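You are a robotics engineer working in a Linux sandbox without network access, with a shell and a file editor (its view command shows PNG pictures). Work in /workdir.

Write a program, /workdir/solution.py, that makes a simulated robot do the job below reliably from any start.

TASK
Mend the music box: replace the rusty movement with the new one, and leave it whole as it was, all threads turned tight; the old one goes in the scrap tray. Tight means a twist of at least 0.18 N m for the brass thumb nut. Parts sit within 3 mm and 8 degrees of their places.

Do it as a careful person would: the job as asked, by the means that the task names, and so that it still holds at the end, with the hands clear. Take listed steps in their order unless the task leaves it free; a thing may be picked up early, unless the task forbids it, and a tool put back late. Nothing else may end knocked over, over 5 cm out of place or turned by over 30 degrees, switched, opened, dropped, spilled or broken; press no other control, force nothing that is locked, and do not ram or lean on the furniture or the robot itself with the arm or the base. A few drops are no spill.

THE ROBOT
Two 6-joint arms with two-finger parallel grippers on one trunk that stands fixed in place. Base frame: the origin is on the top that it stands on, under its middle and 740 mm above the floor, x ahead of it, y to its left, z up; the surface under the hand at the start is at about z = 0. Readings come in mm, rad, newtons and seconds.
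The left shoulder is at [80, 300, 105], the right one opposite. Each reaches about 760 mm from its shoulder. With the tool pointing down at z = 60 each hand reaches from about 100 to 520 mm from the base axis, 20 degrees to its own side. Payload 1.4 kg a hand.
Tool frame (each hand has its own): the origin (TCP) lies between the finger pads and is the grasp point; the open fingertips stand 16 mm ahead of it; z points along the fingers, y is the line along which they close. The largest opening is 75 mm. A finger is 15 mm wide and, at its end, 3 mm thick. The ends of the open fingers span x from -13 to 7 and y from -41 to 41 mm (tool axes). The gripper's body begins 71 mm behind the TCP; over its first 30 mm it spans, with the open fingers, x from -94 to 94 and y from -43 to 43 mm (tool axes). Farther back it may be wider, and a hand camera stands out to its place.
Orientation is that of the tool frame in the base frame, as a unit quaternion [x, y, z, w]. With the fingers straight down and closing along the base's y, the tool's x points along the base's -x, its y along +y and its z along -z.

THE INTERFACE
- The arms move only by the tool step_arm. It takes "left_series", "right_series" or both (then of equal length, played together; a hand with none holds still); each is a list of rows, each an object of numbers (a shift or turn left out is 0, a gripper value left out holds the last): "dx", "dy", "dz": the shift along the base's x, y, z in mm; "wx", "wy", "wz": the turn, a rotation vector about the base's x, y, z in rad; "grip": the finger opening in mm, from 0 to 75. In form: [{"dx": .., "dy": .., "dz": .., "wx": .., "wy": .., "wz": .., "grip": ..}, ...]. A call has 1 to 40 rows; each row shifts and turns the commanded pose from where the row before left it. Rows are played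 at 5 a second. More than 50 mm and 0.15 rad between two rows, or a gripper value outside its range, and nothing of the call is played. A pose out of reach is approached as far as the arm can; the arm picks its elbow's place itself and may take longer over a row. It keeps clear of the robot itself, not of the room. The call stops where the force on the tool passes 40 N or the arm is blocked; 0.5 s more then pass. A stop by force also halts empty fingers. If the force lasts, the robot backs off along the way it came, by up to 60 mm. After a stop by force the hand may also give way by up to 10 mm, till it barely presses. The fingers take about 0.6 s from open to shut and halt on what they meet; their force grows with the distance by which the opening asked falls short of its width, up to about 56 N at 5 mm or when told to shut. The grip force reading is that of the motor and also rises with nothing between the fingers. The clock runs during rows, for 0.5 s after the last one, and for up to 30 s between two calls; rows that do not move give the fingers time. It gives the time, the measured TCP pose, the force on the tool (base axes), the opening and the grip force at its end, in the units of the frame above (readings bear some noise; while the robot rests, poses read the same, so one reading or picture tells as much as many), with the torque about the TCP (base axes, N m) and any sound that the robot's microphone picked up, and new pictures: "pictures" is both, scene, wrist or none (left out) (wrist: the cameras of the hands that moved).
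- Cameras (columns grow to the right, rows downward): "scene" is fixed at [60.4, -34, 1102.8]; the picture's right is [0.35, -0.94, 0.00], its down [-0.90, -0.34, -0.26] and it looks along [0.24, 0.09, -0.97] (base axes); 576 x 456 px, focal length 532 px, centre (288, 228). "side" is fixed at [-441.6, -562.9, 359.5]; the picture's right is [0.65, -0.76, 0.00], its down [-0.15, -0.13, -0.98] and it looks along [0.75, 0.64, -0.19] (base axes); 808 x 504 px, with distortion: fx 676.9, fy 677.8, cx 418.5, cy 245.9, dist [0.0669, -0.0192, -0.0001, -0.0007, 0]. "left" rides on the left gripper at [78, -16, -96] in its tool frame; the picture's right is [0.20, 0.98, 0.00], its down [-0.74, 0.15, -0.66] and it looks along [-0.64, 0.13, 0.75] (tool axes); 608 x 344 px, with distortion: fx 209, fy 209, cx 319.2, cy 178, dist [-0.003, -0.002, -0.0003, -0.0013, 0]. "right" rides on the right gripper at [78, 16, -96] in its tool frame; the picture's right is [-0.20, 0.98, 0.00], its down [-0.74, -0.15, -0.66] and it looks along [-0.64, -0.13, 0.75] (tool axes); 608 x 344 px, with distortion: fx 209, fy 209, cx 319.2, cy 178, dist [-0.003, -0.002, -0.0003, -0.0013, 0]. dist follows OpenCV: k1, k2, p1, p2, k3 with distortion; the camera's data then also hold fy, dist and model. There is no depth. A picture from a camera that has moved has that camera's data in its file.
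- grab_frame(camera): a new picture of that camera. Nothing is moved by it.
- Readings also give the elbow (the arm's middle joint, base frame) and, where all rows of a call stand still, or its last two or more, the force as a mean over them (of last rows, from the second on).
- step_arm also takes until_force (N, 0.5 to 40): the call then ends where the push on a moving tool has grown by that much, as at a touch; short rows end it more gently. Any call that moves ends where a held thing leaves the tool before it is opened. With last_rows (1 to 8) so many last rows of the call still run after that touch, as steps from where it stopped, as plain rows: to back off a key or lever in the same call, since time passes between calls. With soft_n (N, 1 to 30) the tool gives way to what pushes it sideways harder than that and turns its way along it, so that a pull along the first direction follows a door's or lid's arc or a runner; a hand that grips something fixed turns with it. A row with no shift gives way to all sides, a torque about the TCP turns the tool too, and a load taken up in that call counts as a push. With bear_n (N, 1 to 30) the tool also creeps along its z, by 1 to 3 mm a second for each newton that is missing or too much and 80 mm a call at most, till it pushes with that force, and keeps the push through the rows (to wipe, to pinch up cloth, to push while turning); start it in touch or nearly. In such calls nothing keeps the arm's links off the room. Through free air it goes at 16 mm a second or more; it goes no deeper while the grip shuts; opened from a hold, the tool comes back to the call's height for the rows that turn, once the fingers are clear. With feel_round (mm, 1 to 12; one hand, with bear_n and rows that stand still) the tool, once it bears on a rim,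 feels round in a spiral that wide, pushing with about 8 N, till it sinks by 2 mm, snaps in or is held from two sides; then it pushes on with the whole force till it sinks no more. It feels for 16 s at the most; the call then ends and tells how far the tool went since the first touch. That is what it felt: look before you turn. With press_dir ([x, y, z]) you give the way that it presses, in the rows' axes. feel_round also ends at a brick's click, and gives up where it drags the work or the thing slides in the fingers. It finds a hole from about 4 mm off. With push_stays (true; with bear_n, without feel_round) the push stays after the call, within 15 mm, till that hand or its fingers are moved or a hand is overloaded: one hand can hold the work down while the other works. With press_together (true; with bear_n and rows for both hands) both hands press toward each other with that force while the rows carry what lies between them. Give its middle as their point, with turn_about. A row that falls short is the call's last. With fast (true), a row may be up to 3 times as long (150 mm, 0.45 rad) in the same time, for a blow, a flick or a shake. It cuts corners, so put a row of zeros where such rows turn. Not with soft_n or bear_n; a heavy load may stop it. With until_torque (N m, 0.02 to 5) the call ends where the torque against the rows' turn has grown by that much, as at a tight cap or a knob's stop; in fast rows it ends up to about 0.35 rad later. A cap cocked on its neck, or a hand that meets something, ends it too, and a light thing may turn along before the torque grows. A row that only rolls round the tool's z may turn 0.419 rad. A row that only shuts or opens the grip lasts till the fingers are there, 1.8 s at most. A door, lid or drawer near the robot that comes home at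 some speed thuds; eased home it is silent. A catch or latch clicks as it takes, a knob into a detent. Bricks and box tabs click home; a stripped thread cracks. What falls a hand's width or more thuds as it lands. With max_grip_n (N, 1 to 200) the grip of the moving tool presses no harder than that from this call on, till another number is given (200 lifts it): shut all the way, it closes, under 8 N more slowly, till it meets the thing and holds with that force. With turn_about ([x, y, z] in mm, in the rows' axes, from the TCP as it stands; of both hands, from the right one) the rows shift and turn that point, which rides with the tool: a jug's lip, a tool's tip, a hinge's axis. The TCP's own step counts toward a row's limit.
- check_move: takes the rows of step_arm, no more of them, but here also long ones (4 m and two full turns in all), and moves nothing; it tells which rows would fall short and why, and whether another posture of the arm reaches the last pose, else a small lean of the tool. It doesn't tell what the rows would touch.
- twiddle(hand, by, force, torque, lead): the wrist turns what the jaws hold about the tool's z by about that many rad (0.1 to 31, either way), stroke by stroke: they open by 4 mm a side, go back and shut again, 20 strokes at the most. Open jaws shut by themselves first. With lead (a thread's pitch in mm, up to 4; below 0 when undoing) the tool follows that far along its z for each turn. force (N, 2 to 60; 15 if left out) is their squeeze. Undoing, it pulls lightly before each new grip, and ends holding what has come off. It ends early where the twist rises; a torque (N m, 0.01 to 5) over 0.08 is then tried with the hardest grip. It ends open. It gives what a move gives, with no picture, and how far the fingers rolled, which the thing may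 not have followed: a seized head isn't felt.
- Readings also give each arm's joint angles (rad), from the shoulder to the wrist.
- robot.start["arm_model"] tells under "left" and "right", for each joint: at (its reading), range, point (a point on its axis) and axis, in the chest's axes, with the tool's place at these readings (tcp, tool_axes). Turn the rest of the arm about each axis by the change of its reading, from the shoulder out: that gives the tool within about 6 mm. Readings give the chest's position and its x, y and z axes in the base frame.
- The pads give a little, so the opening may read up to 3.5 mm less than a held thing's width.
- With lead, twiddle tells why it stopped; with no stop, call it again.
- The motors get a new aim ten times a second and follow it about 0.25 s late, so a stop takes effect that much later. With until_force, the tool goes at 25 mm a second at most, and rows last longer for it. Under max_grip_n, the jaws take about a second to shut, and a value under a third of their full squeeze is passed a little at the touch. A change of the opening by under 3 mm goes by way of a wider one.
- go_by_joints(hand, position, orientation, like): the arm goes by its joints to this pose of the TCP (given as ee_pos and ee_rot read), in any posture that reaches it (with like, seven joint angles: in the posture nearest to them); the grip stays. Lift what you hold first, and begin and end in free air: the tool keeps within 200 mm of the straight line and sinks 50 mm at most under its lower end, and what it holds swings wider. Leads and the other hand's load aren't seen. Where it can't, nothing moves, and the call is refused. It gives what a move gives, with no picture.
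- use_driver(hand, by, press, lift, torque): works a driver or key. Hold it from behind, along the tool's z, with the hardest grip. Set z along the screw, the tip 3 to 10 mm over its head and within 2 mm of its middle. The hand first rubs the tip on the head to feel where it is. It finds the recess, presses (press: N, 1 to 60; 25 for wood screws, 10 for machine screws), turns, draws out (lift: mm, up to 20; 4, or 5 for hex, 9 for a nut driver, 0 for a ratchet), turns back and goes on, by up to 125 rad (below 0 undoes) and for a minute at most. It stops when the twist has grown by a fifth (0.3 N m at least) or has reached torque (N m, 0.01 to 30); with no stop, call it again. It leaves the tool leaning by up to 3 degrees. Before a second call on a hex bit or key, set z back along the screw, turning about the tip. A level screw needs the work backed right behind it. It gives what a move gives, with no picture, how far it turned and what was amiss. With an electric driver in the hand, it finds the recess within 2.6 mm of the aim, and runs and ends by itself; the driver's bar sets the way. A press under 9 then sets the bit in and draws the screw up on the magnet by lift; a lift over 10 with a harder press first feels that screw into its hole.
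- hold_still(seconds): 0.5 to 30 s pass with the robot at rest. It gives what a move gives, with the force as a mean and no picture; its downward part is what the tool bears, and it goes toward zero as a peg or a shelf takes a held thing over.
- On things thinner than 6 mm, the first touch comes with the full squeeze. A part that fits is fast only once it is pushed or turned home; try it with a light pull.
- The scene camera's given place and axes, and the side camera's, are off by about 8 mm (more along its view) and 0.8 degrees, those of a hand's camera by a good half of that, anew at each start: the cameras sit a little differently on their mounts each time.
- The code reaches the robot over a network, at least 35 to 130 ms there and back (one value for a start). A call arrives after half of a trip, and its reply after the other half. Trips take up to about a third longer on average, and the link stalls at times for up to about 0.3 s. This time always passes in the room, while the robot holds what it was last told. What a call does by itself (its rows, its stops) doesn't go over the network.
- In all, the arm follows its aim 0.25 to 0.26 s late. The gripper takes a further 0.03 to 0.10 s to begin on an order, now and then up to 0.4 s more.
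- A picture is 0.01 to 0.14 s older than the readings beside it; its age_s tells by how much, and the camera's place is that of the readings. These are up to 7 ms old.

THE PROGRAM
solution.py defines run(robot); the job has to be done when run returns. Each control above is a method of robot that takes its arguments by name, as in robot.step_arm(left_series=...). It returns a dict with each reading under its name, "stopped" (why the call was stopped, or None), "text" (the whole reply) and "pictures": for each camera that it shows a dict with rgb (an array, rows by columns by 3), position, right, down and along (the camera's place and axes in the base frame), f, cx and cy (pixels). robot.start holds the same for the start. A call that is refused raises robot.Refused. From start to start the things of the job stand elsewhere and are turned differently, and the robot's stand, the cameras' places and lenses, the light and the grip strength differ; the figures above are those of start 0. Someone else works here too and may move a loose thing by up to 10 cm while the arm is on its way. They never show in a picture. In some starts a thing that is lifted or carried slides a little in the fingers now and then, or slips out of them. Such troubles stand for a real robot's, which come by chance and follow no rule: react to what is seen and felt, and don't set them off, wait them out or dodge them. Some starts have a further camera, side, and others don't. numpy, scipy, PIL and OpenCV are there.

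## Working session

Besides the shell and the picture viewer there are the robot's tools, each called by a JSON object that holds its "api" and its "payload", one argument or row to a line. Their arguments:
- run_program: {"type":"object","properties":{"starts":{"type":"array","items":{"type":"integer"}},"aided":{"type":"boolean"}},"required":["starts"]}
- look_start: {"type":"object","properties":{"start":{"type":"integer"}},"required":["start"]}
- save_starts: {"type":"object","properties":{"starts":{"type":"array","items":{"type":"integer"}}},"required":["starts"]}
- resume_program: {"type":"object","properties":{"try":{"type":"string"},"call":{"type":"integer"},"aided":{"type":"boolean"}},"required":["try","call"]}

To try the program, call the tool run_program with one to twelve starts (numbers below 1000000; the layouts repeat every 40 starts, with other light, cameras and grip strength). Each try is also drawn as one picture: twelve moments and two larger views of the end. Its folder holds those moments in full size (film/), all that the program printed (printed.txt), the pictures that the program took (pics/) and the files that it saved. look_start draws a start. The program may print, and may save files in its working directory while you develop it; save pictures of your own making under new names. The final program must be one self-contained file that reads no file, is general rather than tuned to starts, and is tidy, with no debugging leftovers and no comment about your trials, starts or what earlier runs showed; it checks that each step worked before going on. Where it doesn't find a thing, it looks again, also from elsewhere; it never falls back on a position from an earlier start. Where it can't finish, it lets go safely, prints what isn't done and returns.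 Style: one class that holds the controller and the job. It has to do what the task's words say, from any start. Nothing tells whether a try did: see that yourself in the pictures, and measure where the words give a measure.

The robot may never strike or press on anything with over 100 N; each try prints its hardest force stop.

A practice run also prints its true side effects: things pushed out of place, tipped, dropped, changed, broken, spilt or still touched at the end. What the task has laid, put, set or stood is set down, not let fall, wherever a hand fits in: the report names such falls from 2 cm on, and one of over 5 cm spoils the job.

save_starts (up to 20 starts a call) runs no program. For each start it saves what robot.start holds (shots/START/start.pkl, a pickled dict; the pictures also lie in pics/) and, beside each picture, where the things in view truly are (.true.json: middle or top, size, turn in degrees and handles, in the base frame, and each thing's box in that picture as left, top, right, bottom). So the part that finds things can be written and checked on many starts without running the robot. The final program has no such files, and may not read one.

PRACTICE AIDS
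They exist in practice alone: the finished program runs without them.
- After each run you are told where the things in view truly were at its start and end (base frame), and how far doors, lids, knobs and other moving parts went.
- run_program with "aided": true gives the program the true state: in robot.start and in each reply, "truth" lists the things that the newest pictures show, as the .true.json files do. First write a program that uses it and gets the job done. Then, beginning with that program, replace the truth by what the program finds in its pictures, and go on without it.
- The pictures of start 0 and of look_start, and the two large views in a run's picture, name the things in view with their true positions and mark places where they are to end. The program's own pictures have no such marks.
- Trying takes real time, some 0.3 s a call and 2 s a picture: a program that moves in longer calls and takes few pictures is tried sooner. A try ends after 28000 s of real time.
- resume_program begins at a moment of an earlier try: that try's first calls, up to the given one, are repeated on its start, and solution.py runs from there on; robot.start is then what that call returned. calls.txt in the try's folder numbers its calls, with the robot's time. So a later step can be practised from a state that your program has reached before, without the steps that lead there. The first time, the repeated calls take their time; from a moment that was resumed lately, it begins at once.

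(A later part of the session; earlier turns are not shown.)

```bash
cd /workdir; cat src/c_model.py
```

```text
# ---------------------------------------------------------------- the arms

JOINTS = [0, 1, 3, 4, 5, 6]
HANDS = dict(left=1, right=-1)
TIP = 15.5
FINGER = [(TIP, 6.0, -5.8, 0.0, 2.75), (-11.6, 6.1, -30.2, 0.8, 7.5), (-48.0, 6.3, -62.0, 3.0, 22.4)]


def arm_of(start, hand):
    model, chest = start["arm_model"][hand], np.array(start["chest position"])
    return dict(home=np.array(model["at"])[JOINTS], range=np.array(model["range"])[JOINTS], side=HANDS[hand],
                points=np.array(model["point"])[JOINTS] + chest, axes=unit(np.array(model["axis"])[JOINTS]),
                foot=(model["point"][0] + chest) * (1, 1, 0),
                tool=pose(model["tcp"] + chest, Rotation.from_matrix(np.array(model["tool_axes"]).T).as_matrix()))


def forward(arm, joints):
    """The tool's pose at these joint angles, its change with each of them, and where the joints are."""
    frame, axes, points = np.eye(4), np.zeros((6, 3)), np.zeros((6, 3))
    for n, (axis, point) in enumerate(zip(arm["axes"], arm["points"])):
        axes[n], points[n] = frame[:3, :3] @ axis, apply(frame, point)
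        swing = turn(axis * (joints[n] - arm["home"][n]))
        frame = frame @ pose(point - swing @ point, swing)
    frame = frame @ arm["tool"]
    return frame, np.vstack([np.cross(axes, frame[:3, 3] - points).T, axes.T]), points


def bearing(arm, place):
    return np.arctan2(place[1] - arm["foot"][1], place[0] - arm["foot"][0])


def radius(arm, place):
    return np.hypot(place[0] - arm["foot"][0], place[1] - arm["foot"][1])


def joints_for(arm, goal, joints=None):
    """Joint angles, elbow up, that put the tool at a pose; None where the arm is too short."""
    if joints is None:
        out = bearing(arm, goal[:3, 3] - 44 * goal[:3, 0])
        joints = np.array([-arm["side"] * out, 0.2, 1.8, 1.14, 1.57, arm["side"] * wrap(heading(goal) + np.pi - out)])
    scale = np.array([1, 1, 1, 200, 200, 200])
    for _ in range(15):
        frame, change, _ = forward(arm, joints)
        miss = np.r_[goal[:3, 3] - frame[:3, 3], turn_of(goal @ inv(frame))] * scale
        if np.abs(miss).max() < 0.01:
            return joints
        change = change * scale[:, None]
        step = np.linalg.solve(change.T @ change + np.eye(6), change.T @ miss)
        joints = joints + step * min(1, 0.5 / np.abs(step).max())
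    return None


def slack(arm, joints):
    return -1.0 if joints is None else min((joints - arm["range"][:, 0]).min(), (arm["range"][:, 1] - joints).min())


def rows_between(a, b, size=1):
    step = np.r_[b[:3, 3] - a[:3, 3], turn_of(b @ inv(a))]
    n = int(max(np.linalg.norm(step[:3]) / 45, np.linalg.norm(step[3:]) / 0.14) / size) + 1
    return [dict(zip(("dx", "dy", "dz", "wx", "wy", "wz"), (step / n).tolist())) for _ in range(n)]


def finger_solids(opening, paint):
    solids = []
    for side in (-1, 1):
        rings = [np.array([(back, side * (opening / 2 + inner), z), (front, side * (opening / 2 + inner), z),
                           (front, side * (opening / 2 + outer), z), (back, side * (opening / 2 + outer), z)])
                 for z, front, back, inner, outer in FINGER]
        solids += [(a, b, paint) for a, b in zip(rings, rings[1:])]
    return solids + [block(-110, 10, -opening / 2 - 30, opening / 2 + 30, -75, -46, "mask")]


def hand_points(opening):
    """Points over the underside of the hand, its camera and the wrist, in the tool's frame."""
    depths, _, backs, _, outers = np.array(FINGER)[::-1].T
    points = []
    for z in np.linspace(TIP, -28, 7):
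        back = np.interp(z, depths, backs) if z > -27 else -110
        for x in np.linspace(6, back, int((6 - back) / 9) + 2):
            points += [(x, side * (opening / 2 + y), z) for side in (-1, 1) for y in (0, np.interp(z, depths, outers))]
    points += [(-44 + 85 * np.cos(a), 85 * np.sin(a), z) for a in np.arange(0, 6.2, 0.4) for z in (-105, -200, -270)]
    wide = max(opening / 2 + 25, 45)
    return np.vstack([points, grid(np.linspace(-100, 10, 9), np.linspace(-wide, wide, 9), [-52]),
                      grid(np.linspace(20, 98, 6), np.linspace(-34, 34, 5), [-80])])


def rod(a, b, width):
    along = unit(b - a)
    axes = Rotation.align_vectors([along], [UP])[0].as_matrix()
    return moved(pose(a, axes), turned(width, width, -width / 2, np.linalg.norm(b - a) + width / 2, "mask", sides=8))


# ---------------------------------------------------------------- the things

def movement_solids(plate, steel, brass, screw):
    drum = moved(pose((0, 13.3, 9.6), turn([0, np.pi / 2, 0])), turned(6.1, 6.1, 2.4, 24.5, brass, sides=16))
    return ([block(-26, 26, -22, 22, 0, 2.7, plate), turned(12, 12, 2.7, 16.8, brass, -12.5),
             turned(5.9, 5.9, 16.8, 41.4, brass, -12.5, sides=16), turned(3, 3, 41.4, 73, steel, -12.5, sides=12), drum,
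             block(2.2, 24.8, -20.2, -7.6, 2.7, 8.7, steel), block(3.3, 23.6, -7.6, 6.7, 2.7, 8.9, steel),
             block(-20.8, -3.4, 14, 21, 2.7, 12.4, "dark")]
            + [turned(2.3, 2.3, 8.7, 12, screw, x, -14.2, 12) for x in (7.5, 19.6)])


def case_solids():
    solids = [block(-38.8, 38.8, -84.8, 84.8, 0, 7, "case"), block(-32, 32, -79.5, 79.5, 7, 8, "case")]
    for s in (-1, 1):
        solids += [block(27 * s, 32 * s, -79.5, 79.5, 8, 40, "case"), block(-27, 27, 58 * s, 79.5 * s, 8, 40, "case"),
                   turned(2.4, 2.4, 40, 58, "screw", 0, 67 * s, 10),
                   (block(23 * s, 27.2 * s, -43, 18, 8, 0, "")[0], block(26.5 * s, 27.2 * s, -43, 18, 0, 15.5, "")[1], "rail"),
                   (block(-27, 27, 27.3 * s - 12.5, 30.6 * s - 12.5, 8, 0, "")[0],
                    block(-27, 27, 30 * s - 12.5, 30.6 * s - 12.5, 0, 15.5, "")[1], "rail")]
    return solids


NUT = shape([turned(7, 7, 0, 4.7, "brass", sides=12), turned(12.8, 12.8, 4.7, 13.7, "brass")])
SHAPES = {
    "board": shape([block(-60, 60, -115, 115, 0, 14, "board")]
                   + [turned(3.6, 3.6, 14, 15.5, "screw", x, y, 12) for x in (-48, 48) for y in (-103, 103)]
                   + [block(40 * s, 51.8 * s, -70, 70, 14, 22.5, "fence") for s in (-1, 1)]
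                   + [block(-29.7, 29.7, 86 * s, 100 * s, 14, 22.5, "fence") for s in (-1, 1)]),
    "case": shape(case_solids()),
    "rusty movement": shape(movement_solids("rust", "rust", "rust", "rust")),
    "new movement": shape(movement_solids("plate", "metal", "brass", "screw")),
    "cover": shape([block(-29.2, 29.2, -79.3, 79.3, 0, 8, "cover")]),
    "left nut": NUT,
    "right nut": NUT,
    "dish": shape([turned(26.6, 26.6, 1.2, 11.3, "metal", sides=32)], [(22.3, 6.5), (12, 12), (4, 12)]),
    "cone": shape([turned(12.1, 12.1, 0, 9.5, "pink"), turned(12.1, 3.1, 9.5, 54.3, "pink")]),
    "tray": shape([block(-65, 65, -55, 55, 0, 4, "tray")] + [block(62 * s, 65 * s, -55, 55, 4, 22, "tray") for s in (-1, 1)]
                  + [block(-62, 62, 52 * s, 55 * s, 4, 22, "tray") for s in (-1, 1)]),
    "mat": shape([block(-50, 50, -45, 45, 0, 5, "mat")]),
    "leaflet": shape([(block(-96.5, 96.5, -210, 210, 0, 0, "")[0], block(54, 56.5, -210, 210, 0, 265, "")[1], "paper")]),
}
CLOSED_BOX = shape([block(-60, 60, -115, 115, 0, 14, "board"), block(-38.8, 38.8, -84.8, 84.8, 14, 21, "case"),
                    block(-32, 32, -79.5, 79.5, 21, 54, "case"), block(-29.2, 29.2, -79.3, 79.3, 54, 62, "cover")]
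                   + [block(40 * s, 51.8 * s, -70, 70, 14, 22.5, "fence") for s in (-1, 1)]
                   + [block(-29.7, 29.7, 86 * s, 100 * s, 14, 22.5, "fence") for s in (-1, 1)])
FIXTURES = shape([turned(52, 52, 0, 30, "mask"), turned(30, 30, 30, 130, "mask")])

# How a part is held: the grasp point on it, the opening to come with, the squeeze, and the width that then reads.
GRIPS = {"cone": ((0, 0, 19), 46, 20, 23.1), "dish": ((0, 0, 19), 72, 20, 52.6), "nut": ((0, 0, 19.5), 40, 30, 24.7),
         "cover": ((0, 0, 18.5), 75, 25, 57.5), "movement": ((-12.5, 0, 42), 34, 35, 11.1)}
ROUND = ("cone", "dish", "nut")

# Where a part belongs: what it sits on, its pose there, its play, and the heights at which it has to find its way in.
CASE = pose((0, 0, 14))
POCKET = upright((0, -12.5, 8), -np.pi / 2)
SEATS = {"rusty movement": ("case", POCKET, 0.7, (32, 7.5)),
         "new movement": ("case", POCKET, 0.7, (32, 7.5)),
         "cover": ("case", pose((0, 0, 40)), 0.5, (42, 19)),
         "left nut": ("case", pose((0, 67, 48)), 0.2, (11,)),
         "right nut": ("case", pose((0, -67, 48)), 0.2, (11,)),
         "dish": ("spindle", pose((-12.5, 0, 41.5)), 0.5, (32.5,)),
         "cone": ("spindle", pose((-12.5, 0, 53.5)), 0.3, (20.5,))}
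PITCH, TURNS, THREAD, TIGHT = 0.8, 6.0, 5.0, 0.3
PROBES = [(0, 0, 0)] * 2 + [tuple(toward(angle) * 2.2) for angle in np.arange(6) * np.pi / 3]
RELAY = 6.0

# What the fixed cameras look for: its shape, the middle and half widths of the area, and the yaws to try.
SURVEY = {"board": (CLOSED_BOX, (270, 0, 0), (220, 380), np.arange(-1.56, 1.57, 0.13)),
          "tray": (SHAPES["tray"], (280, 0, 0), (280, 420), np.arange(-1.6, 1.5, 0.2)),
          "mat": (SHAPES["mat"], (250, 0, 0), (280, 420), np.arange(-1.6, 1.5, 0.2)),
          "leaflet": (SHAPES["leaflet"], (550, 0, 0), (220, 380), np.arange(-0.6, 0.61, 0.06)),
          "new movement": (SHAPES["new movement"], (240, 0, 0), (265, 420), np.arange(16) * np.pi / 8)}

# The estimate has six numbers for each of these: joint errors, joint play, and the poses of cameras and things.
NAMES = [hand + part for hand in HANDS for part in ("", " play", " camera")] + ["scene camera", "side camera", *SHAPES]
SLOT = {name: slice(6 * n, 6 * n + 6) for n, name in enumerate(NAMES)}
SIZE = 6 * len(NAMES)
PLAY = 0.003
SEEN = 0.22


def kind(name):
    return name.split()[-1]


def points_on(body):
    ends = body["ends"]
    points = np.vstack([ends[:, 0] + (ends[:, 1] - ends[:, 0]) * share for share in np.arange(0, 1, 0.1)])
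    return points[np.unique(np.round(points / 7), axis=0, return_index=True)[1]]


POINTS = {name: points_on(body) for name, body in SHAPES.items()}
```

```bash
cd /workdir; cat src/d_ctl.py
```

```text
class Mender:
    """Keeps one estimate of the arms' errors and of where everything is, and does the job by it."""

    def __init__(self, robot):
        self.robot = robot
        self.now = robot.start
        self.arms = {hand: arm_of(robot.start, hand) for hand in HANDS}
        self.joints = {hand: self.read_joints(hand) for hand in HANDS}
        self.aim = {hand: self.read_pose(hand) for hand in HANDS}
        self.sag = {hand: np.zeros(6) for hand in HANDS}
        self.drag = {hand: np.array([0.005, 0.007, 0.009, 0.005, 0.004, 0.005]) for hand in HANDS}
        self.state, self.cov = np.zeros(SIZE), np.zeros((SIZE, SIZE))
        self.frames, self.parent = {}, {}
        self.active, self.calibrated, self.unsure = None, set(), {"new movement", "tray"}
        self.spindle = "rusty movement"
        for hand in HANDS:
            self.loosen(hand, [0.035] * 6)
            self.loosen(hand + " play", [PLAY] * 6)
        for camera, picture in robot.start["pictures"].items():
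            frame = view_of(picture)["frame"]
            if camera in HANDS:
                self.enter(camera + " camera", camera, inv(self.read_pose(camera)) @ frame, [3, 3, 6] + [0.008] * 3)
            else:
                self.enter(camera + " camera", None, frame, [8, 8, 15] + [0.014] * 3)

    # ------------------------------------------------------------ the estimate

    def read_pose(self, hand):
        return pose(self.now[hand + "_ee_pos"], Rotation.from_quat(self.now[hand + "_ee_rot"]).as_matrix())

    def read_joints(self, hand):
        read = np.array(self.now[hand + "_joint angles"])[JOINTS]
        finer = joints_for(self.arms[hand], self.read_pose(hand), read)
        return read if finer is None else finer

    def opening(self, hand):
        return float(self.now[hand + "_grip_width"])

    def take(self, reply):
        """Takes over the readings of a reply; what is known of the joints' play fades as they move."""
        self.now = reply
        for hand in HANDS:
            joints, keep = self.read_joints(hand), np.ones(SIZE)
            keep[SLOT[hand + " play"]] = np.exp(-np.abs(joints - self.joints[hand]) / 0.3)
            self.state *= keep
            self.cov = self.cov * np.outer(keep, keep) + np.diag((1 - keep ** 2) * PLAY ** 2)
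            self.joints[hand] = joints
        return reply

    def offset(self, hand):
        return self.state[SLOT[hand]] + self.state[SLOT[hand + " play"]]

    def where(self, name):
        """The true pose of a hand, camera or thing, and its change with the estimate."""
        change = np.zeros((6, SIZE))
        if name is None:
            return np.eye(4), change
        if name in HANDS:
            frame, rates, _ = forward(self.arms[name], self.joints[name] + self.offset(name))
            change[:, SLOT[name]] = change[:, SLOT[name + " play"]] = carried(pose(axes=frame[:3, :3])) @ rates
            return frame, change
        base, change = self.where(self.parent[name])
        change = carried(self.frames[name]) @ change
        change[:, SLOT[name]] += np.eye(6)
        return base @ self.frames[name], change

    def at(self, name):
        return self.where(name)[0]

    def relative(self, name, base):
        (frame, change), (origin, origin_change) = self.where(name), self.where(base)
        frame = inv(origin) @ frame
        return frame, change - carried(frame) @ origin_change

    def root(self, name):
        return name if self.parent.get(name) is None else self.root(self.parent[name])

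    def held(self, hand):
        return next((name for name in SHAPES if self.parent.get(name) == hand), None)

    def loosen(self, name, spread):
        self.cov[SLOT[name], SLOT[name]] += np.diag(np.square(spread))

    def enter(self, name, parent, frame, spread):
        """Puts a thing into the estimate afresh."""
        self.frames[name], self.parent[name] = frame, parent
        self.cov[SLOT[name]] = self.cov[:, SLOT[name]] = 0
        self.loosen(name, spread)

    def attach(self, name, parent, spread):
        """From now on a thing rides on another, where it is now, give or take the spread."""
        self.frames[name], change = self.relative(name, parent)
        self.parent[name] = parent
        self.cov[SLOT[name]] = change @ self.cov
        self.cov[:, SLOT[name]] = self.cov @ change.T
        self.loosen(name, spread)

    def learn(self, name, base, measured, information, pull=0.0):
        """A Kalman step on the measured pose of one thing in the frame of another."""
        total = np.zeros(SIZE)
        for _ in range(2):
            frame, change = self.relative(name, base)
            gain = self.cov @ change.T @ np.linalg.inv(np.eye(6) + information @ change @ self.cov @ change.T)
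            step = gain @ (pull + information @ (step_of(inv(frame) @ measured) + change @ total)) - total
            total += step
            self.state += step
            self.frames = {other: frame @ nudge(step[SLOT[other]]) for other, frame in self.frames.items()}
        self.cov = self.cov - gain @ information @ change @ self.cov
        self.cov = (self.cov + self.cov.T) / 2

    def know(self, name, base, frame, spread):
        self.learn(name, base, frame, np.diag(1 / np.square(spread)))

    # ------------------------------------------------------------ seeing

    def picture(self, camera):
        return view_of(self.robot.grab_frame(camera=camera)["pictures"][camera])

    def robot_shape(self, hands=HANDS):
        solids = []
        for hand in hands:
            frame, _, joints = forward(self.arms[hand], self.joints[hand] + self.offset(hand))
            chain = [self.arms[hand]["foot"], joints[1], joints[2], joints[3], joints[5]]
            solids += [rod(a, b, 42) for a, b in zip(chain, chain[1:])]
            solids.append(moved(frame, block(-110, 20, -70, 70, -140, 0, "mask")))
        return shape(solids)

    def scenery(self, camera, without=()):
        """What a camera should see, as (shape, pose in the camera); the robot comes first."""
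        back = inv(self.at(camera + " camera"))
        if camera in HANDS:
            own = shape(finger_solids(self.opening(camera), "mask")), back @ self.at(camera)
        else:
            own = self.robot_shape(), back
        return [own, (FIXTURES, back)] + [(SHAPES[name], back @ self.at(name))
                                          for name in SHAPES if name in self.frames and name not in without]

    def marks(self, camera, view, name, spacing=3.0, clear=2.0):
        return outline(view, SHAPES[name], self.relative(name, camera + " camera")[0], self.scenery(camera, [name]),
                       spacing, clear)

    def measure(self, camera, view, name):
        """Fits a thing to a picture and learns from it. Gives the fit's merit, or None if the thing isn't in view."""
        guess, change = self.relative(name, camera + " camera")
        cov, others = change @ self.cov @ change.T, self.scenery(camera, [name])
        rough = self.marks(camera, view, name, 2.0 if kind(name) in ROUND else 5.0, 1.0)
        if len(rough["points"]) < 10:
            return None
        if name == "board":
            for rider in [other for other in ("case", "cover") if self.root(other) == name]:
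                more = self.marks(camera, view, rider, 5.0, 1.0)
                more["points"] = apply(self.relative(rider, name)[0], more["points"])
                rough = {key: np.concatenate([rough[key], more[key]], -2) for key in rough}
        fit = refine(view, SHAPES[name], others, guess, cov, align(view, rough, guess, cov)[0])
        if fit and fit[3] > SEEN:
            self.learn(name, camera + " camera", *fit[:3])
        return fit and fit[3]

    def look(self, hand, *names):
        """Measures the box, what is on it or in the hand, and the named things; gives the merits."""
        view = self.picture(hand)
        self.loosen(hand + " play", [PLAY / 2] * 6)
        if self.held(hand):
            self.loosen(self.held(hand), [0.3, 0.3, 0.3, 0.008, 0.008, 0.008])
        names = [name for name in SHAPES if name in self.frames and (self.root(name) in ("board", hand) or name in names)]
        self.view = view
        return {name: self.measure(hand, view, name) or 0.0 for name in names}

    def spot(self, camera, view, name, body, centre, reach, yaws, least):
        """Looks for a thing standing on the table and enters it where it shows best, if it shows well enough."""
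        clear = self.scenery(camera, [name, "mat"])
        found = hunt(view, self.at(camera + " camera"), body, [upright((0, 0, 0), yaw) for yaw in yaws],
                     np.array(centre, float), np.array(reach, float), uncovered(view, clear), self.scenery(camera, [name]))
        if not found or found[0][0] < least:
            return False
        frame = found[0][1]
        rough = name != "mat" and "mat" in self.frames and gap(apply(frame, POINTS[name]), [self.thing("mat")]) < 8
        self.enter(name, None, frame, [300, 300] + ([3, 0.07, 0.07] if rough and name in SEATS else [0.1, 0.002, 0.002]) + [1])
        near = 3 if camera in HANDS else 5
        self.know(name, camera + " camera", inv(self.at(camera + " camera")) @ frame, [near, near, np.inf, np.inf, np.inf, 0.06])
        return True

    def survey(self, views):
        for camera, view in views.items():
            for name, search in SURVEY.items():
                if name not in self.frames:
                    self.spot(camera, view, name, *search, 0.2 if name == "leaflet" else 0.35)
                    if name == "board" and name in self.frames:
                        self.enter("case", "board", CASE, [0.8, 0.8, 0.05, 0.001, 0.001, 0.01])
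                        for part in SEATS:
                            if part != "new movement":
                                self.enter(part, *self.seat(part), self.play_of(part))
        return [name for name in SURVEY if name not in self.frames]

    def calibrate(self, hand):
        """Learns where the hand's camera sits from the fingers' outline, then the arm's errors from views of the box."""
        for opening in (20, 50, 75):
            self.jaws(hand, opening)
            view, body = self.picture(hand), shape(finger_solids(self.opening(hand), "finger"))
            guess, change = self.relative(hand, hand + " camera")
            cov = change @ self.cov @ change.T
            frame = align(view, outline(view, body, guess, spacing=5), guess, cov, tries=3000)[0]
            fit = refine(view, body, (), guess, cov, frame, (4, 3, 2))
            if fit and fit[3] > SEEN:
                self.learn(hand, hand + " camera", *fit[:3])
        good = 0
        for swing, back in ((0, 130), (0.9, 60), (-0.9, 40), (0.4, 100), (-0.4, 100), (0, 200)):
            if good < 3 and self.peek(hand, self.at("board")[:3, 3], swing, back, 170):
                good += self.look(hand)["board"] > SEEN
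        if good < 2:
            raise RuntimeError("the %s hand can't make out the box" % hand)
        self.calibrated.add(hand)

    def peek(self, hand, place, swing, back, height):
        """Brings the hand to where its camera sees a place, from as near as it can. Tells whether it could."""
        for distance in sorted(range(0, 340, 20), key=lambda distance: abs(distance - back)):
            for yaw in bearing(self.arms[hand], place) + swing * np.array([1, 0.5]):
                tool = pointing(place * (1, 1, 0) - toward(yaw) * distance + UP * height, yaw)
                joints = self.reach(hand, tool, 0.3)
                if joints is not None and radius(self.arms[hand], tool[:3, 3]) > 130 and self.room(hand, [joints]) > 20:
                    self.travel(hand, tool, lean=0.3)
                    return True
        return False

    # ------------------------------------------------------------ moving

    def play(self, hand, path, grip=None, rest=0, free=False, **options):
        """Commands a path of joint angles, ahead of it by the joints' sag and drag, which free moves teach."""
        arm, size = self.arms[hand], 3 if options.get("fast") else 1
        way, last, aim, rows = np.zeros(6), self.joints[hand], self.aim[hand], []
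        for joints in path:
            way, last = np.clip(way + (joints - last) / 0.003, -1, 1), joints
            ahead = joints + self.sag[hand] + self.drag[hand] * way
            before, aim = aim, forward(arm, np.clip(ahead, *(arm["range"] + (0.005, -0.005)).T))[0]
            rows += rows_between(before, aim, size)
        rows += [dict(dx=0.0) for _ in range(rest)]
        if grip is not None:
            rows[0]["grip"] = float(grip)
        for n in range(0, len(rows), 40):
            reply = self.take(self.robot.step_arm(**{hand + "_series": rows[n:n + 40]}, **options))
            if reply["stopped"] or "out of reach" in reply["text"]:
                self.aim[hand] = self.read_pose(hand)
                if "until_torque" in options:
                    return False
                raise RuntimeError("a move ended early: %s" % (reply["stopped"] or "out of reach"))
        self.aim[hand] = aim
        if free:
            miss = np.clip(last - self.joints[hand], -0.02, 0.02) * (np.abs(way) > 0.99)
            self.sag[hand] = self.sag[hand] + 0.6 * miss
            self.drag[hand] = np.clip(self.drag[hand] + 0.12 * miss * way, 0.002, 0.03)
        return True

    def jaws(self, hand, opening, force=200):
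        """Works the fingers with the command back on the arm, so that the hand doesn't creep meanwhile."""
        before, self.aim[hand] = self.aim[hand], forward(self.arms[hand], self.joints[hand] + self.sag[hand])[0]
        rows = rows_between(before, self.aim[hand]) + [dict(grip=float(opening))]
        self.take(self.robot.step_arm(**{hand + "_series": rows}, max_grip_n=force))
        return self.opening(hand)

    def reach(self, hand, goal, lean=0.0, margin=0.03):
        """Motor angles for a true tool pose; the fingers may lean outward by so much where the wrist needs it."""
        arm = self.arms[hand]
        axis = toward(bearing(arm, goal[:3, 3]) - np.pi / 2)
        for angle in np.arange(0, lean + 0.01, 0.05):
            tool = pose(goal[:3, 3], turn(axis * angle) @ goal[:3, :3])
            if np.linalg.norm(apply(tool, (-44, 0, -230)) - arm["foot"] - UP * 105) < 560:
                joints = joints_for(arm, tool)
                if joints is not None and slack(arm, joints - self.offset(hand)) > margin:
                    return joints - self.offset(hand)
        return None

    def between(self, hand, a, b, pace=30.0):
        """Joint angles from a to b, one set for each row."""
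        shift = forward(self.arms[hand], a)[0] - forward(self.arms[hand], b)[0]
        n = int(max(np.linalg.norm(shift[:3, 3]), np.abs(b - a).max() * 280) / pace) + 1
        return list(np.linspace(a, b, n + 1)[1:])

    def line(self, hand, a, b, pace, lean=0.0):
        """Joint angles along a straight line between two true poses."""
        shift, swing = b[:3, 3] - a[:3, 3], turn_of(b @ inv(a))
        n = int(max(np.linalg.norm(shift), np.linalg.norm(swing) * 200) / pace) + 1
        path = [self.reach(hand, pose(a[:3, 3] + shift * s, turn(swing * s) @ a[:3, :3]), lean, 0.0)
                for s in np.arange(1, n + 1) / n]
        if any(joints is None for joints in path):
            raise RuntimeError("a straight move is out of reach")
        return path

    def slide(self, hand, *goals, pace=6.0, lean=0.0, **options):
        """Moves straight from one true pose to the next."""
        poses = [self.at(hand), *goals]
        self.play(hand, sum((self.line(hand, a, b, pace, lean) for a, b in zip(poses, goals)), []), rest=1, **options)

    def miss(self, hand, goal):
        """How far the tool is off a pose: sideways, in height, and turned."""
        here = self.at(hand)
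        shift = here[:3, 3] - goal[:3, 3]
        return np.hypot(*shift[:2]), shift[2], np.linalg.norm(turn_of(here @ inv(goal)))

    def settle(self, hand, goal, within, tries=4):
        """Brings the tool onto a true pose, each time from the same side, so that friction acts alike."""
        back = np.array([0.007, -0.013, -0.015, 0.012, 0.008 * HANDS[hand], 0.012])
        for _ in range(tries):
            aside, above, turned_by = self.miss(hand, goal)
            if aside < within and abs(above) < 2 * within and turned_by < within / 60:
                break
            want = self.line(hand, goal, goal, 1, 0.1)[0]
            self.play(hand, [want + back * share for share in (1, 1, 0.6, 0.3, 0.1, 0)], rest=1, free=True)

    def thing(self, name):
        return SHAPES[name], self.at(name)

    def obstacles(self, hand, without=()):
        """All that a hand has to keep clear of: the other arm, the table and the arms' feet, then the rest."""
        other = next(name for name in HANDS if name != hand)
        feet = shape([moved(pose(arm["foot"]), solid) for arm in self.arms.values()
                      for solid in (block(-35, 35, -35, 35, 0, 130, "mask"), block(-35, 35, -100, 100, 0, 4, "mask"))]
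                     + [block(-900, 900, -900, 900, -90, -15, "mask")])
        return [(body, np.eye(4)) for body in (self.robot_shape([other]), feet, FIXTURES)] + [
            self.thing(name) for name in SHAPES
            if name in self.frames and self.root(name) not in (hand, *without) and name not in without]

    def room(self, hand, path, opening=75):
        """The least distance of the hand and its load from anything along a path."""
        points, name = hand_points(opening), self.held(hand)
        if name:
            points = np.vstack([points, apply(self.frames[name], POINTS[name])])
        frames = np.array([forward(self.arms[hand], joints + self.offset(hand))[0] for joints in path])
        return gap(apply(frames, points), self.obstacles(hand))

    def travel(self, hand, goal, grip=None, lean=0.0):
        """Goes up, across and down to a true pose, no higher than is needed to clear everything."""
        here, opening, best = self.at(hand), max(self.opening(hand), grip or 0), None
        if self.reach(hand, goal, lean, 0.0) is None:
            raise RuntimeError("a pose is out of reach")
        for height in np.arange(max(here[2, 3], goal[2, 3]), 280, 12):
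            tops = [raised(frame, height - frame[2, 3]) for frame in (here, goal)]
            a, b = (self.reach(hand, top, 0.7, 0.0) for top in tops)
            if a is None or b is None:
                break
            tucked = np.r_[(a[0] + b[0]) / 2, -0.25, 1.75, 1.45, 1.57, (a[5] + b[5]) / 2]
            for cost, across in ((0, self.between(hand, a, b)),
                                 (3, self.between(hand, a, tucked) + self.between(hand, tucked, b))):
                room = min(self.room(hand, across, opening), 14) - cost - height / 100
                if best is None or room > best[0]:
                    best = (room, tops, across)
            if best[0] > 13.9 - height / 100 - 0.12:
                break
        if best is None:
            raise RuntimeError("there is no way to a pose")
        _, tops, across = best
        up = self.line(hand, here, tops[0], 20, 0.7) if tops[0][2, 3] > here[2, 3] + 1 else []
        down = self.line(hand, tops[1], goal, 15, 0.7) if tops[1][2, 3] > goal[2, 3] + 1 else []
        self.play(hand, up + up[-1:] + across + across[-1:] * bool(down) + down, grip=grip, rest=1, free=True)

    def park(self, hand):
        arm = self.arms[hand]
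        self.travel(hand, pointing(arm["foot"] + toward(0.9 * arm["side"]) * 200 + UP * 150, 0.9 * arm["side"]), lean=0.3)

    def use(self, hand):
        """Gives the work to a hand: the other one gets out of its way."""
        if self.active not in (hand, None):
            self.park(self.active)
        self.active = hand
        if hand not in self.calibrated:
            self.calibrate(hand)
```

```bash
cd /workdir; cat src/e_job.py
```

```text
    # ------------------------------------------------------------ planning

    def seat(self, name):
        parent, frame = SEATS[name][:2]
        return self.spindle if parent == "spindle" else parent, frame

    def play_of(self, name):
        play = SEATS[name][2]
        return [play, play, 0.2, 0.003, 0.003, 0.001 if kind(name) in ROUND else play / 40]

    def goals(self, name, base):
        """The poses that put a part in the tray or in its place on the box."""
        if base == "tray":
            return [self.at("tray") @ upright(UP * 4, n * np.pi / 2) for n in range(4)]
        parent, frame = self.seat(name)
        return [self.at(parent) @ frame @ upright(UP * 0, n * np.pi / 12) for n in range(24 if kind(name) in ROUND else 1)]

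    def efforts(self, hand, name, tools, base=None):
        """How awkward each of these tool poses is for taking or leaving a part on a base; infinite if it can't be."""
        arm, known, keys = self.arms[hand], {}, [(np.round(tool, 2) + 0).tobytes() for tool in tools]
        obstacles, points = self.obstacles(hand, [name, base])[1:], hand_points(GRIPS[kind(name)][1])
        lift = SEATS[name][3][0] + 4 if base == "board" else 25
        for key, tool in dict(zip(keys, tools)).items():
            known[key], lean = np.inf, np.pi - tilt(tool)
            high = self.reach(hand, raised(tool, lift)) if base != "board" or lean < 0.2 else None
            low = None if high is None else self.reach(hand, tool)
            if low is not None:
                room = gap(apply(np.array([raised(tool, by) for by in (0, lift, 60)]), points), obstacles)
                if room > 5:
                    known[key] = (0.1 / min(slack(arm, low), slack(arm, high), 0.5) + 12 / min(room, 30) + 3 * lean
                                  + max(190 - radius(arm, tool[:3, 3]), 0) / 25)
        return [known[key] for key in keys]

    def clear_of_body(self, hand, tool):
        """Asks the robot about poses near an arm's foot."""
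        arm = self.arms[hand]
        if radius(arm, tool[:3, 3]) > 215:
            return True
        out = bearing(arm, tool[:3, 3])
        way = [self.joints[hand]] + [self.reach(hand, frame, 0.3, 0.0) for frame in (
            pointing(arm["foot"] + toward(out) * 260 + UP * 140, out), raised(tool, 60), pose(-4 * toward(out) - 4 * UP) @ tool)]
        if any(joints is None for joints in way):
            return False
        path = sum((self.between(hand, a, b, 130) for a, b in zip(way, way[1:])), [])
        poses = [self.aim[hand]] + [forward(arm, joints)[0] for joints in path]
        rows = [rows_between(a, b, 100)[0] for a, b in zip(poses, poses[1:])]
        short = self.robot.check_move(**{hand + "_series": rows}).get(hand + " hand would fall short", "")
        return str(len(rows)) not in short.split("(")[0].replace(",", " ").split()

    def grasps(self, name, base, goal_base):
        """Each hand's ways to hold a part, with the effort of leaving it at its goal so held; RELAY if it can't."""
        yaws = (-np.pi / 2, np.pi / 2) if name == "cover" else np.arange(24) * np.pi / 12
        leans = (0, 0.25, 0.5) if kind(name) == "movement" and base != "board" else (0,)
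        grasps, ways = [pointing(GRIPS[kind(name)][0], yaw, lean) for yaw in yaws for lean in leans], {}
        for hand in HANDS:
            later = np.zeros((len(grasps), 1))
            if goal_base:
                tools = [goal @ grasp for grasp in grasps for goal in self.goals(name, goal_base)]
                later = np.reshape(self.efforts(hand, name, tools, goal_base), (len(grasps), -1))
            ways[hand] = list(zip(np.minimum(later.min(1), RELAY) + 0.3 * (hand != self.active), grasps))
        return ways

    def options(self, name, frame, base, ways):
        """The ways to take a part at a pose, best first: (effort, hand, grasp)."""
        options = [(cost + later, hand, grasp) for hand in HANDS for (later, grasp), cost in zip(
            ways[hand], self.efforts(hand, name, [frame @ grasp for _, grasp in ways[hand]], base)) if cost < np.inf]
        return sorted(options, key=lambda option: option[0])

    def base(self, name):
        """What a thing is on, other than the bare table."""
        if self.root(name) != name:
            return self.root(name)
        under = [other for other in ("tray", "mat") if other in self.frames and other != name]
        return next((other for other in under if gap(apply(self.at(name), POINTS[name]), [self.thing(other)]) < 1), None)

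    def choose(self, name, goal_base):
        base = self.base(name)
        for _, hand, grasp in self.options(name, self.at(name), base, self.grasps(name, base, goal_base)):
            if self.clear_of_body(hand, self.at(name) @ grasp):
                return hand, grasp
        raise RuntimeError("no hand can get at the " + name)

    def free_spot(self, hand, name, goal_base):
        """A pose on the table for the part in the hand. With a goal, it is one from which some hand can take the part
        there; without, it leaves the ground between the arms free."""
        arm, here, grasp = self.arms[hand], self.at(name), inv(self.frames[name])
        target = self.goals(name, goal_base)[0] if goal_base else here

        def detour(place):
            shared = 0 if goal_base else max(500 - max(radius(other, place) for other in self.arms.values()), 0)
            return (np.linalg.norm(place - here[:3, 3]) + np.linalg.norm(place - target[:3, 3])
                    + 4 * max(abs(radius(arm, place) - 290) - 50, 0) + 8 * shared)

        ways = {other: [way for way in found if way[0] < RELAY]
                for other, found in self.grasps(name, None, goal_base).items()}
        things, mat = self.obstacles(hand, ["mat"])[2:], [self.thing(mat) for mat in self.frames if mat == "mat"]
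        best, tried = (np.inf, None), 0
        for place in sorted(grid(np.arange(110, 460, 25), np.arange(-425, 551, 25), [0]), key=detour):
            if not 200 < radius(arm, place) < 450 or gap(place, things) < 50:
                continue
            frames = [upright(place, heading(here) + n * np.pi / 8) for n in range(16)]
            frames = [frame for frame in frames for points in [apply(frame, POINTS[name])]
                      if gap(points, things) > 30 and gap(points, mat) > 12 and -460 < points[:, 1].min() < 500]
            costs = np.add(self.efforts(hand, name, [frame @ grasp for frame in frames]),
                           [0.1 * abs(wrap(heading(frame) - heading(here))) + 0.05 * tried for frame in frames])
            for cost, frame in sorted(zip(costs, frames), key=lambda entry: entry[0])[:8:2]:
                if cost < best[0] and goal_base:
                    cost += min([option[0] for option in self.options(name, frame, None, ways)], default=np.inf)
                if cost < best[0]:
                    best = cost, frame
            tried += best[0] < np.inf
            if tried > 20 or tried > 4 and best[0] < (4 if goal_base else 2):
                break
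        if best[1] is None:
            raise RuntimeError("there is no free spot for the " + name)
        return best[1]

    # ------------------------------------------------------------ finding loose things

    def yaws(self, name):
        if kind(name) in ROUND:
            return [0.0]
        return np.arange(16) * np.pi / 8 if kind(name) == "movement" else heading(self.at(name)) + np.arange(-1.5, 1.6, 0.15)

    def confirm(self, hand, name):
        """Checks with the hand's camera that a loose thing is where it is taken to be, and finds it anew if not."""
        before = self.at(name)
        if name in self.unsure:
            self.look(hand)
        elif self.look(hand, name)[name] > SEEN + 0.1:
            return True
        for reach in (25, 130):
            if (self.spot(hand, self.view, name, SHAPES[name], before[:3, 3] * (1, 1, 0), (reach, reach), self.yaws(name), 0.4)
                    and (self.measure(hand, self.view, name) or 0) > SEEN):
                self.unsure.discard(name)
                return np.abs(step_of(inv(before) @ self.at(name)) / [10, 10, 10, 1, 1, 0.25]).max() < 1
        self.search(name, before)
        return False

    def search(self, name, last):
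        """Looks for a thing that isn't where it was, with the hands out of the way."""
        self.park(self.active)
        for camera in [camera for camera in ("scene", "side") if camera + " camera" in self.frames]:
            view = self.picture(camera)
            for centre, reach in ((last[:3, 3] * (1, 1, 0), (130, 130)), ((260, 0, 0), (280, 520))):
                if self.spot(camera, view, name, SHAPES[name], centre, reach, self.yaws(name), 0.35):
                    self.unsure.add(name)
                    return
        raise RuntimeError("the %s can't be found" % name)

    # ------------------------------------------------------------ taking and leaving parts

    def above(self, name):
        """How far the tool has to rise from its grasp of a part for the fingertips to be well over it."""
        return SHAPES[name]["high"][2] - GRIPS[kind(name)][0][2] + TIP + 12

    def approach(self, hand, name, grasp):
        """Brings the open fingers round a part. Tells whether it was still where the grasp was planned."""
        loose = self.root(name) == name
        self.travel(hand, raised(self.at(name) @ grasp, self.above(name) + 15 * loose), GRIPS[kind(name)][1], 0.5)
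        if loose and not self.confirm(hand, name):
            return False
        if not loose:
            self.look(hand)
        goal = self.at(name) @ grasp
        self.slide(hand, raised(goal, self.above(name)), goal, lean=0.5, free=True)
        if self.look(hand, name)[name] < SEEN and loose:
            self.slide(hand, raised(goal, self.above(name)), lean=0.5)
            self.unsure.add(name)
            return False
        self.settle(hand, self.at(name) @ grasp, 1.5, 2)
        return True

    def grip(self, hand, name, force=None):
        _, _, usual, width = GRIPS[kind(name)]
        if abs(self.jaws(hand, 0, force or usual) - width) > 3:
            raise RuntimeError("the fingers didn't close on the " + name)

    def hold(self, hand, name):
        """Takes a gripped part as riding in the hand, midway between the fingers and flat on their pads."""
        self.attach(name, hand, [0.4, 0.4, 0.4, 0.01, 0.01, 0.01])
        frame, point = self.frames[name], GRIPS[kind(name)][0]
        across = frame[1, :3] * ((1, 0, 0) if name == "cover" else (1, 1, 0))
        square = Rotation.align_vectors([(0, 1, 0)], [frame[:3, :3] @ unit(across)])[0].as_matrix()
        self.frames[name] = pose(apply(frame, point) * (1, 0, 1), square @ frame[:3, :3]) @ pose(-np.array(point))

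    def take_up(self, name, goal_base):
        self.use(self.choose(name, goal_base)[0])
        hand, grasp = self.choose(name, goal_base)
        self.use(hand)
        if self.approach(hand, name, grasp):
            seated = self.root(name) == "board"
            self.grip(hand, name)
            self.hold(hand, name)
            self.slide(hand, raised(self.at(hand), SEATS[name][3][0] + 5 if seated else 20), lean=0.2)
            self.loosen("case", np.multiply([0.4, 0.4, 0, 0, 0, 0.004], seated))
            self.check_grip(hand, name)

    def check_grip(self, hand, name):
        """Sees how the part lies in the fingers now."""
        if abs(self.opening(hand) - GRIPS[kind(name)][3]) > 3:
            raise RuntimeError("the %s is not in the fingers" % name)
        if self.look(hand)[name] < SEEN:
            self.loosen(name, [2, 2, 3, 0.08, 0.08, 0.08])
            self.measure(hand, self.view, name)

    def release(self, hand, name, parent):
        self.jaws(hand, min(GRIPS[kind(name)][3] + 14, 75))
        self.attach(name, parent, [0.8, 0.8, 1, 0.03, 0.03, 0.001 if kind(name) in ROUND else 0.03])

    def set_down(self, hand, name, goal):
        """Lowers the part in the hand until it stands, lets go and rises."""
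        self.travel(hand, raised(goal, 15) @ inv(self.frames[name]), lean=0.3)
        self.check_grip(hand, name)
        for depth in (6, 10, 14):
            self.slide(hand, raised(goal, -depth) @ inv(self.frames[name]), pace=4)
            if self.at(name)[2, 3] - goal[2, 3] > 3 - depth:
                break
        self.release(hand, name, None)
        self.know(name, None, upright((*self.at(name)[:2, 3], goal[2, 3]), heading(self.at(name))),
                  [np.inf, np.inf, 0.05, 0.002, 0.002, np.inf])
        self.slide(hand, raised(self.at(hand), self.above(name)), pace=10, lean=0.5)
        if self.look(hand, name)[name] < SEEN:
            self.unsure.add(name)

    def fit(self, hand, name, goal):
        """Lowers the part in the hand into its place on the box and lets go."""
        parent, seat = self.seat(name)
        local = inv(self.at(parent)) @ goal
        mouths, floor = SEATS[name][3], THREAD * (kind(name) == "nut")

        def over(by, shift=(0, 0, 0)):
            return pose(shift) @ raised(self.at(parent) @ local, by) @ inv(self.frames[name])

        def height():
            return (inv(local) @ self.relative(name, parent)[0])[2, 3]

        self.travel(hand, over(mouths[0] + 14), lean=0.4)
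        self.check_grip(hand, name)
        for mouth in mouths:
            self.slide(hand, over(max(height() - 3, mouth + 5)), over(mouth + 5), lean=0.2, free=True)
            self.check_grip(hand, name)
            for shift in PROBES:
                self.settle(hand, over(mouth + 3.5, shift), 0.6)
                if not any(shift):
                    self.look(hand)
                    self.settle(hand, over(mouth + 3.5), 0.6)
                self.slide(hand, over(mouth - 8, shift), pace=2)
                if height() < mouth - 3.5:
                    break
                self.slide(hand, over(mouth + 5, shift), lean=0.2)
            else:
                raise RuntimeError("the %s doesn't go in" % name)
        for depth in (4, 8):
            self.slide(hand, raised(self.at(hand), floor - depth - height()), pace=4)
            if height() < floor + 1:
                break
        self.release(hand, name, parent)
        self.slide(hand, raised(self.at(hand), self.above(name)), pace=8, lean=0.5)
        self.loosen("case", [0.4, 0.4, 0, 0, 0, 0.004])
        self.look(hand)
        off = step_of(inv(raised(local, floor)) @ self.frames[name])
        if np.linalg.norm(off[:3]) > 3 or np.linalg.norm(off[3:5]) > 0.07:
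            raise RuntimeError("the %s is %.0f mm and %.0f degrees off" % (name, np.linalg.norm(off[:3]), np.degrees(np.linalg.norm(off[3:5]))))
        self.know(name, parent, raised(local, floor), self.play_of(name)[:5] + [np.inf])

    def deliver(self, hand, name, base):
        """Takes the part in the hand to the tray or the box, or failing that nearer to it. Tells whether it got there."""
        goals = self.goals(name, base) if base else []
        costs = self.efforts(hand, name, [goal @ inv(self.frames[name]) for goal in goals], base)
        if min(costs, default=np.inf) > RELAY:
            self.set_down(hand, name, self.free_spot(hand, name, base))
            return base is None
        goal = goals[np.argmin([cost + 0.1 * abs(wrap(heading(goal) - heading(self.at(name))))
                                for cost, goal in zip(costs, goals)])]
        if base == "board":
            self.fit(hand, name, goal)
            return True
        local = inv(self.at("tray")) @ goal
        self.travel(hand, raised(goal, 40) @ inv(self.frames[name]), lean=0.4)
        if not self.confirm(hand, "tray"):
            return False
        self.set_down(hand, name, self.at("tray") @ local)
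        return True

    def bring(self, name, base=None):
        """Brings a part to the box, the tray or a free spot on the table, whatever goes wrong on the way."""
        for _ in range(12):
            try:
                if self.root(name) not in HANDS:
                    self.take_up(name, base)
                elif self.deliver(self.root(name), name, base):
                    return
            except RuntimeError as setback:
                print("Trying again:", setback)
                self.recover(name)
        raise RuntimeError("the %s couldn't be moved" % name)

    def recover(self, name):
        hand = self.active
        if self.root(name) == hand and abs(self.opening(hand) - GRIPS[kind(name)][3]) > 3:
            self.attach(name, None, [1] * 6)
            self.unsure.add(name)
            self.search(name, self.at(name))
        elif self.root(name) != hand:
            self.jaws(hand, GRIPS[kind(name)][1])
            self.slide(hand, raised(self.at(hand), 25), lean=0.5)

    # ------------------------------------------------------------ the thumb nuts

    def swing(self, name):
        """The hand that can roll farthest round a nut, and the lowest and highest yaw of that roll."""
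        place, best = apply(self.at("case") @ self.seat(name)[1], GRIPS["nut"][0]), (-np.inf, None, 0, 0)
        for hand, arm in self.arms.items():
            yaws = bearing(arm, place) + np.arange(-1.8, 1.81, 0.15)
            costs = self.efforts(hand, name, [pointing(place, yaw) for yaw in yaws], "board")
            for low in range(len(yaws)):
                for high in range(low + 5, len(yaws)):
                    worth = yaws[high] - yaws[low] - 0.3 * max(costs[low:high + 1]) - 0.1 * (hand != self.active)
                    best = max(best, (worth, hand, yaws[low], yaws[high]), key=lambda entry: entry[0])
        if best[1] is None:
            raise RuntimeError("no hand can turn the " + name)
        return best[1:]

    def come_to(self, name, end):
        """Brings a hand round a nut at one end of its roll: 0 for the lowest yaw, 1 for the highest."""
        self.use(self.swing(name)[0])
        hand, *ends = self.swing(name)
        self.use(hand)
        self.approach(hand, name, inv(self.at(name)) @ pointing(apply(self.at(name), GRIPS["nut"][0]), ends[end]))
        return hand, *ends

    def roll(self, hand, name, start, end, lift=0.0, gripped=True, **options):
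        """Rolls the hand round a nut from one yaw to another; a gripped nut follows its thread."""
        place, rise = apply(self.at(name), GRIPS["nut"][0]), gripped * (end - start) / (2 * np.pi) * PITCH
        n = int(abs(end - start) / 0.3) + 1
        path = [self.reach(hand, pointing(place + UP * (rise + lift) * share, start + (end - start) * share), 0.1, 0.0)
                for share in np.arange(1, n + 1) / n]
        if any(joints is None for joints in path):
            raise RuntimeError("the roll round the %s is out of reach" % name)
        whole = self.play(hand, path, fast=n > 1, free=not gripped, **options)
        self.frames[name] = raised(self.frames[name], rise * whole)
        return whole

    def unscrew(self, name):
        """Turns a nut to just short of its thread's end, and off with one long stroke."""
        hand, low, high = self.come_to(name, 0)
        left = TURNS * 2 * np.pi - 0.3
        strokes = int(left / (high - low)) + 1
        for stroke in range(strokes + 4):
            end = low + left / strokes if stroke < strokes else high
            self.grip(hand, name, 200 if stroke == 0 else None)
            self.roll(hand, name, low, end, 1.0 if stroke < strokes else 2.5)
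            if stroke >= strokes and self.comes_off(hand, name):
                return
            self.jaws(hand, 36)
            self.roll(hand, name, end, low, gripped=False, rest=1)
        raise RuntimeError("the %s doesn't come off" % name)

    def comes_off(self, hand, name):
        """Lifts a gripped nut a little, and all the way if the case still shows as well where it stood."""
        start, seat = self.at(hand), self.frames[name]
        self.hold(hand, name)
        self.loosen("case", [0.5, 0.5, 0, 0, 0, 0.005])
        before = self.look(hand)
        self.slide(hand, raised(start, 11), pace=4)
        after = self.look(hand)
        free = sum(after[part] - 0.55 * before[part] for part in ("case", "cover", self.spindle)) > 0
        self.slide(hand, raised(start, 20) if free else start)
        if not free:
            self.enter(name, "case", seat, self.play_of(name))
        return free

    def tighten(self, name):
        """Runs a nut down its stud with a light grip, then tightens it by small steps with the hardest."""
        hand, low, high = self.come_to(name, 1)
        running, seat = [], self.seat(name)[1]
        for _ in range(int((TURNS + 2) * 2 * np.pi / (high - low)) + 1):
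            self.grip(hand, name)
            free = self.roll(hand, name, high, low, until_torque=0.15)
            running += [self.now[hand + "_wrist_torque"][2]] * free
            self.jaws(hand, 36)
            self.frames[name][2, 3] = max(self.frames[name][2, 3], seat[2, 3])
            self.roll(hand, name, low + (heading(self.at(hand)) + np.pi - low + 0.5) % (2 * np.pi) - 0.5, high,
                      gripped=False, rest=1)
            if not free:
                break
        self.settle(hand, pointing(apply(self.at(name), GRIPS["nut"][0]), high), 1.0, 2)
        self.grip(hand, name, 200)
        twist, idle = 0.0, np.median(running or [0.1])
        for yaw in np.arange(high, max(low, high - 2.0), -0.08):
            self.roll(hand, name, yaw, yaw - 0.08, rest=2)
            twist = max(twist, self.now[hand + "_wrist_torque"][2] - idle)
            if twist > TIGHT:
                break
        self.jaws(hand, 40)
        self.slide(hand, raised(self.at(hand), self.above(name)), pace=8)
        self.loosen("case", [0.6, 0.6, 0, 0, 0, 0.006])
        self.loosen(name, [0, 0, 1.5, 0, 0, 0])
        self.look(hand)
        if twist < 0.22 or self.frames[name][2, 3] > seat[2, 3] + 2:
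            raise RuntimeError("the %s isn't tight" % name)

    # ------------------------------------------------------------ the job

    def prepare(self):
        missing = self.survey({camera: view_of(picture) for camera, picture in self.robot.start["pictures"].items()
                               if camera == "scene"})
        for hand in HANDS:
            self.park(hand)
        if missing:
            missing = self.survey({camera: self.picture(camera) for camera in ("scene", "side") if camera + " camera" in self.frames})
        if set(missing) - {"mat", "leaflet"}:
            raise RuntimeError("not found: " + ", ".join(missing))

    def take_nut_off(self, name):
        self.unscrew(name)
        self.bring(name)

    def renew(self):
        self.bring("new movement", "board")
        self.spindle = "new movement"

    def steps(self):
        nuts = ["left nut", "right nut"]
        return ([("find the things", self.prepare)]
                + [("take off the " + name, lambda name=name: self.bring(name)) for name in ("cone", "dish")]
                + [("take off the " + name, lambda name=name: self.take_nut_off(name)) for name in nuts]
                + [("take off the cover", lambda: self.bring("cover")),
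                   ("scrap the rusty movement", lambda: self.bring("rusty movement", "tray")),
                   ("fit the new movement", self.renew),
                   ("fit the cover", lambda: self.bring("cover", "board"))]
                + [step for name in nuts[::-1] for step in (("fit the " + name, lambda name=name: self.bring(name, "board")),
                                                            ("tighten the " + name, lambda name=name: self.tighten(name)))]
                + [("fit the " + name, lambda name=name: self.bring(name, "board")) for name in ("dish", "cone")]
                + [("clear the hands", lambda: self.park(self.active))])
```

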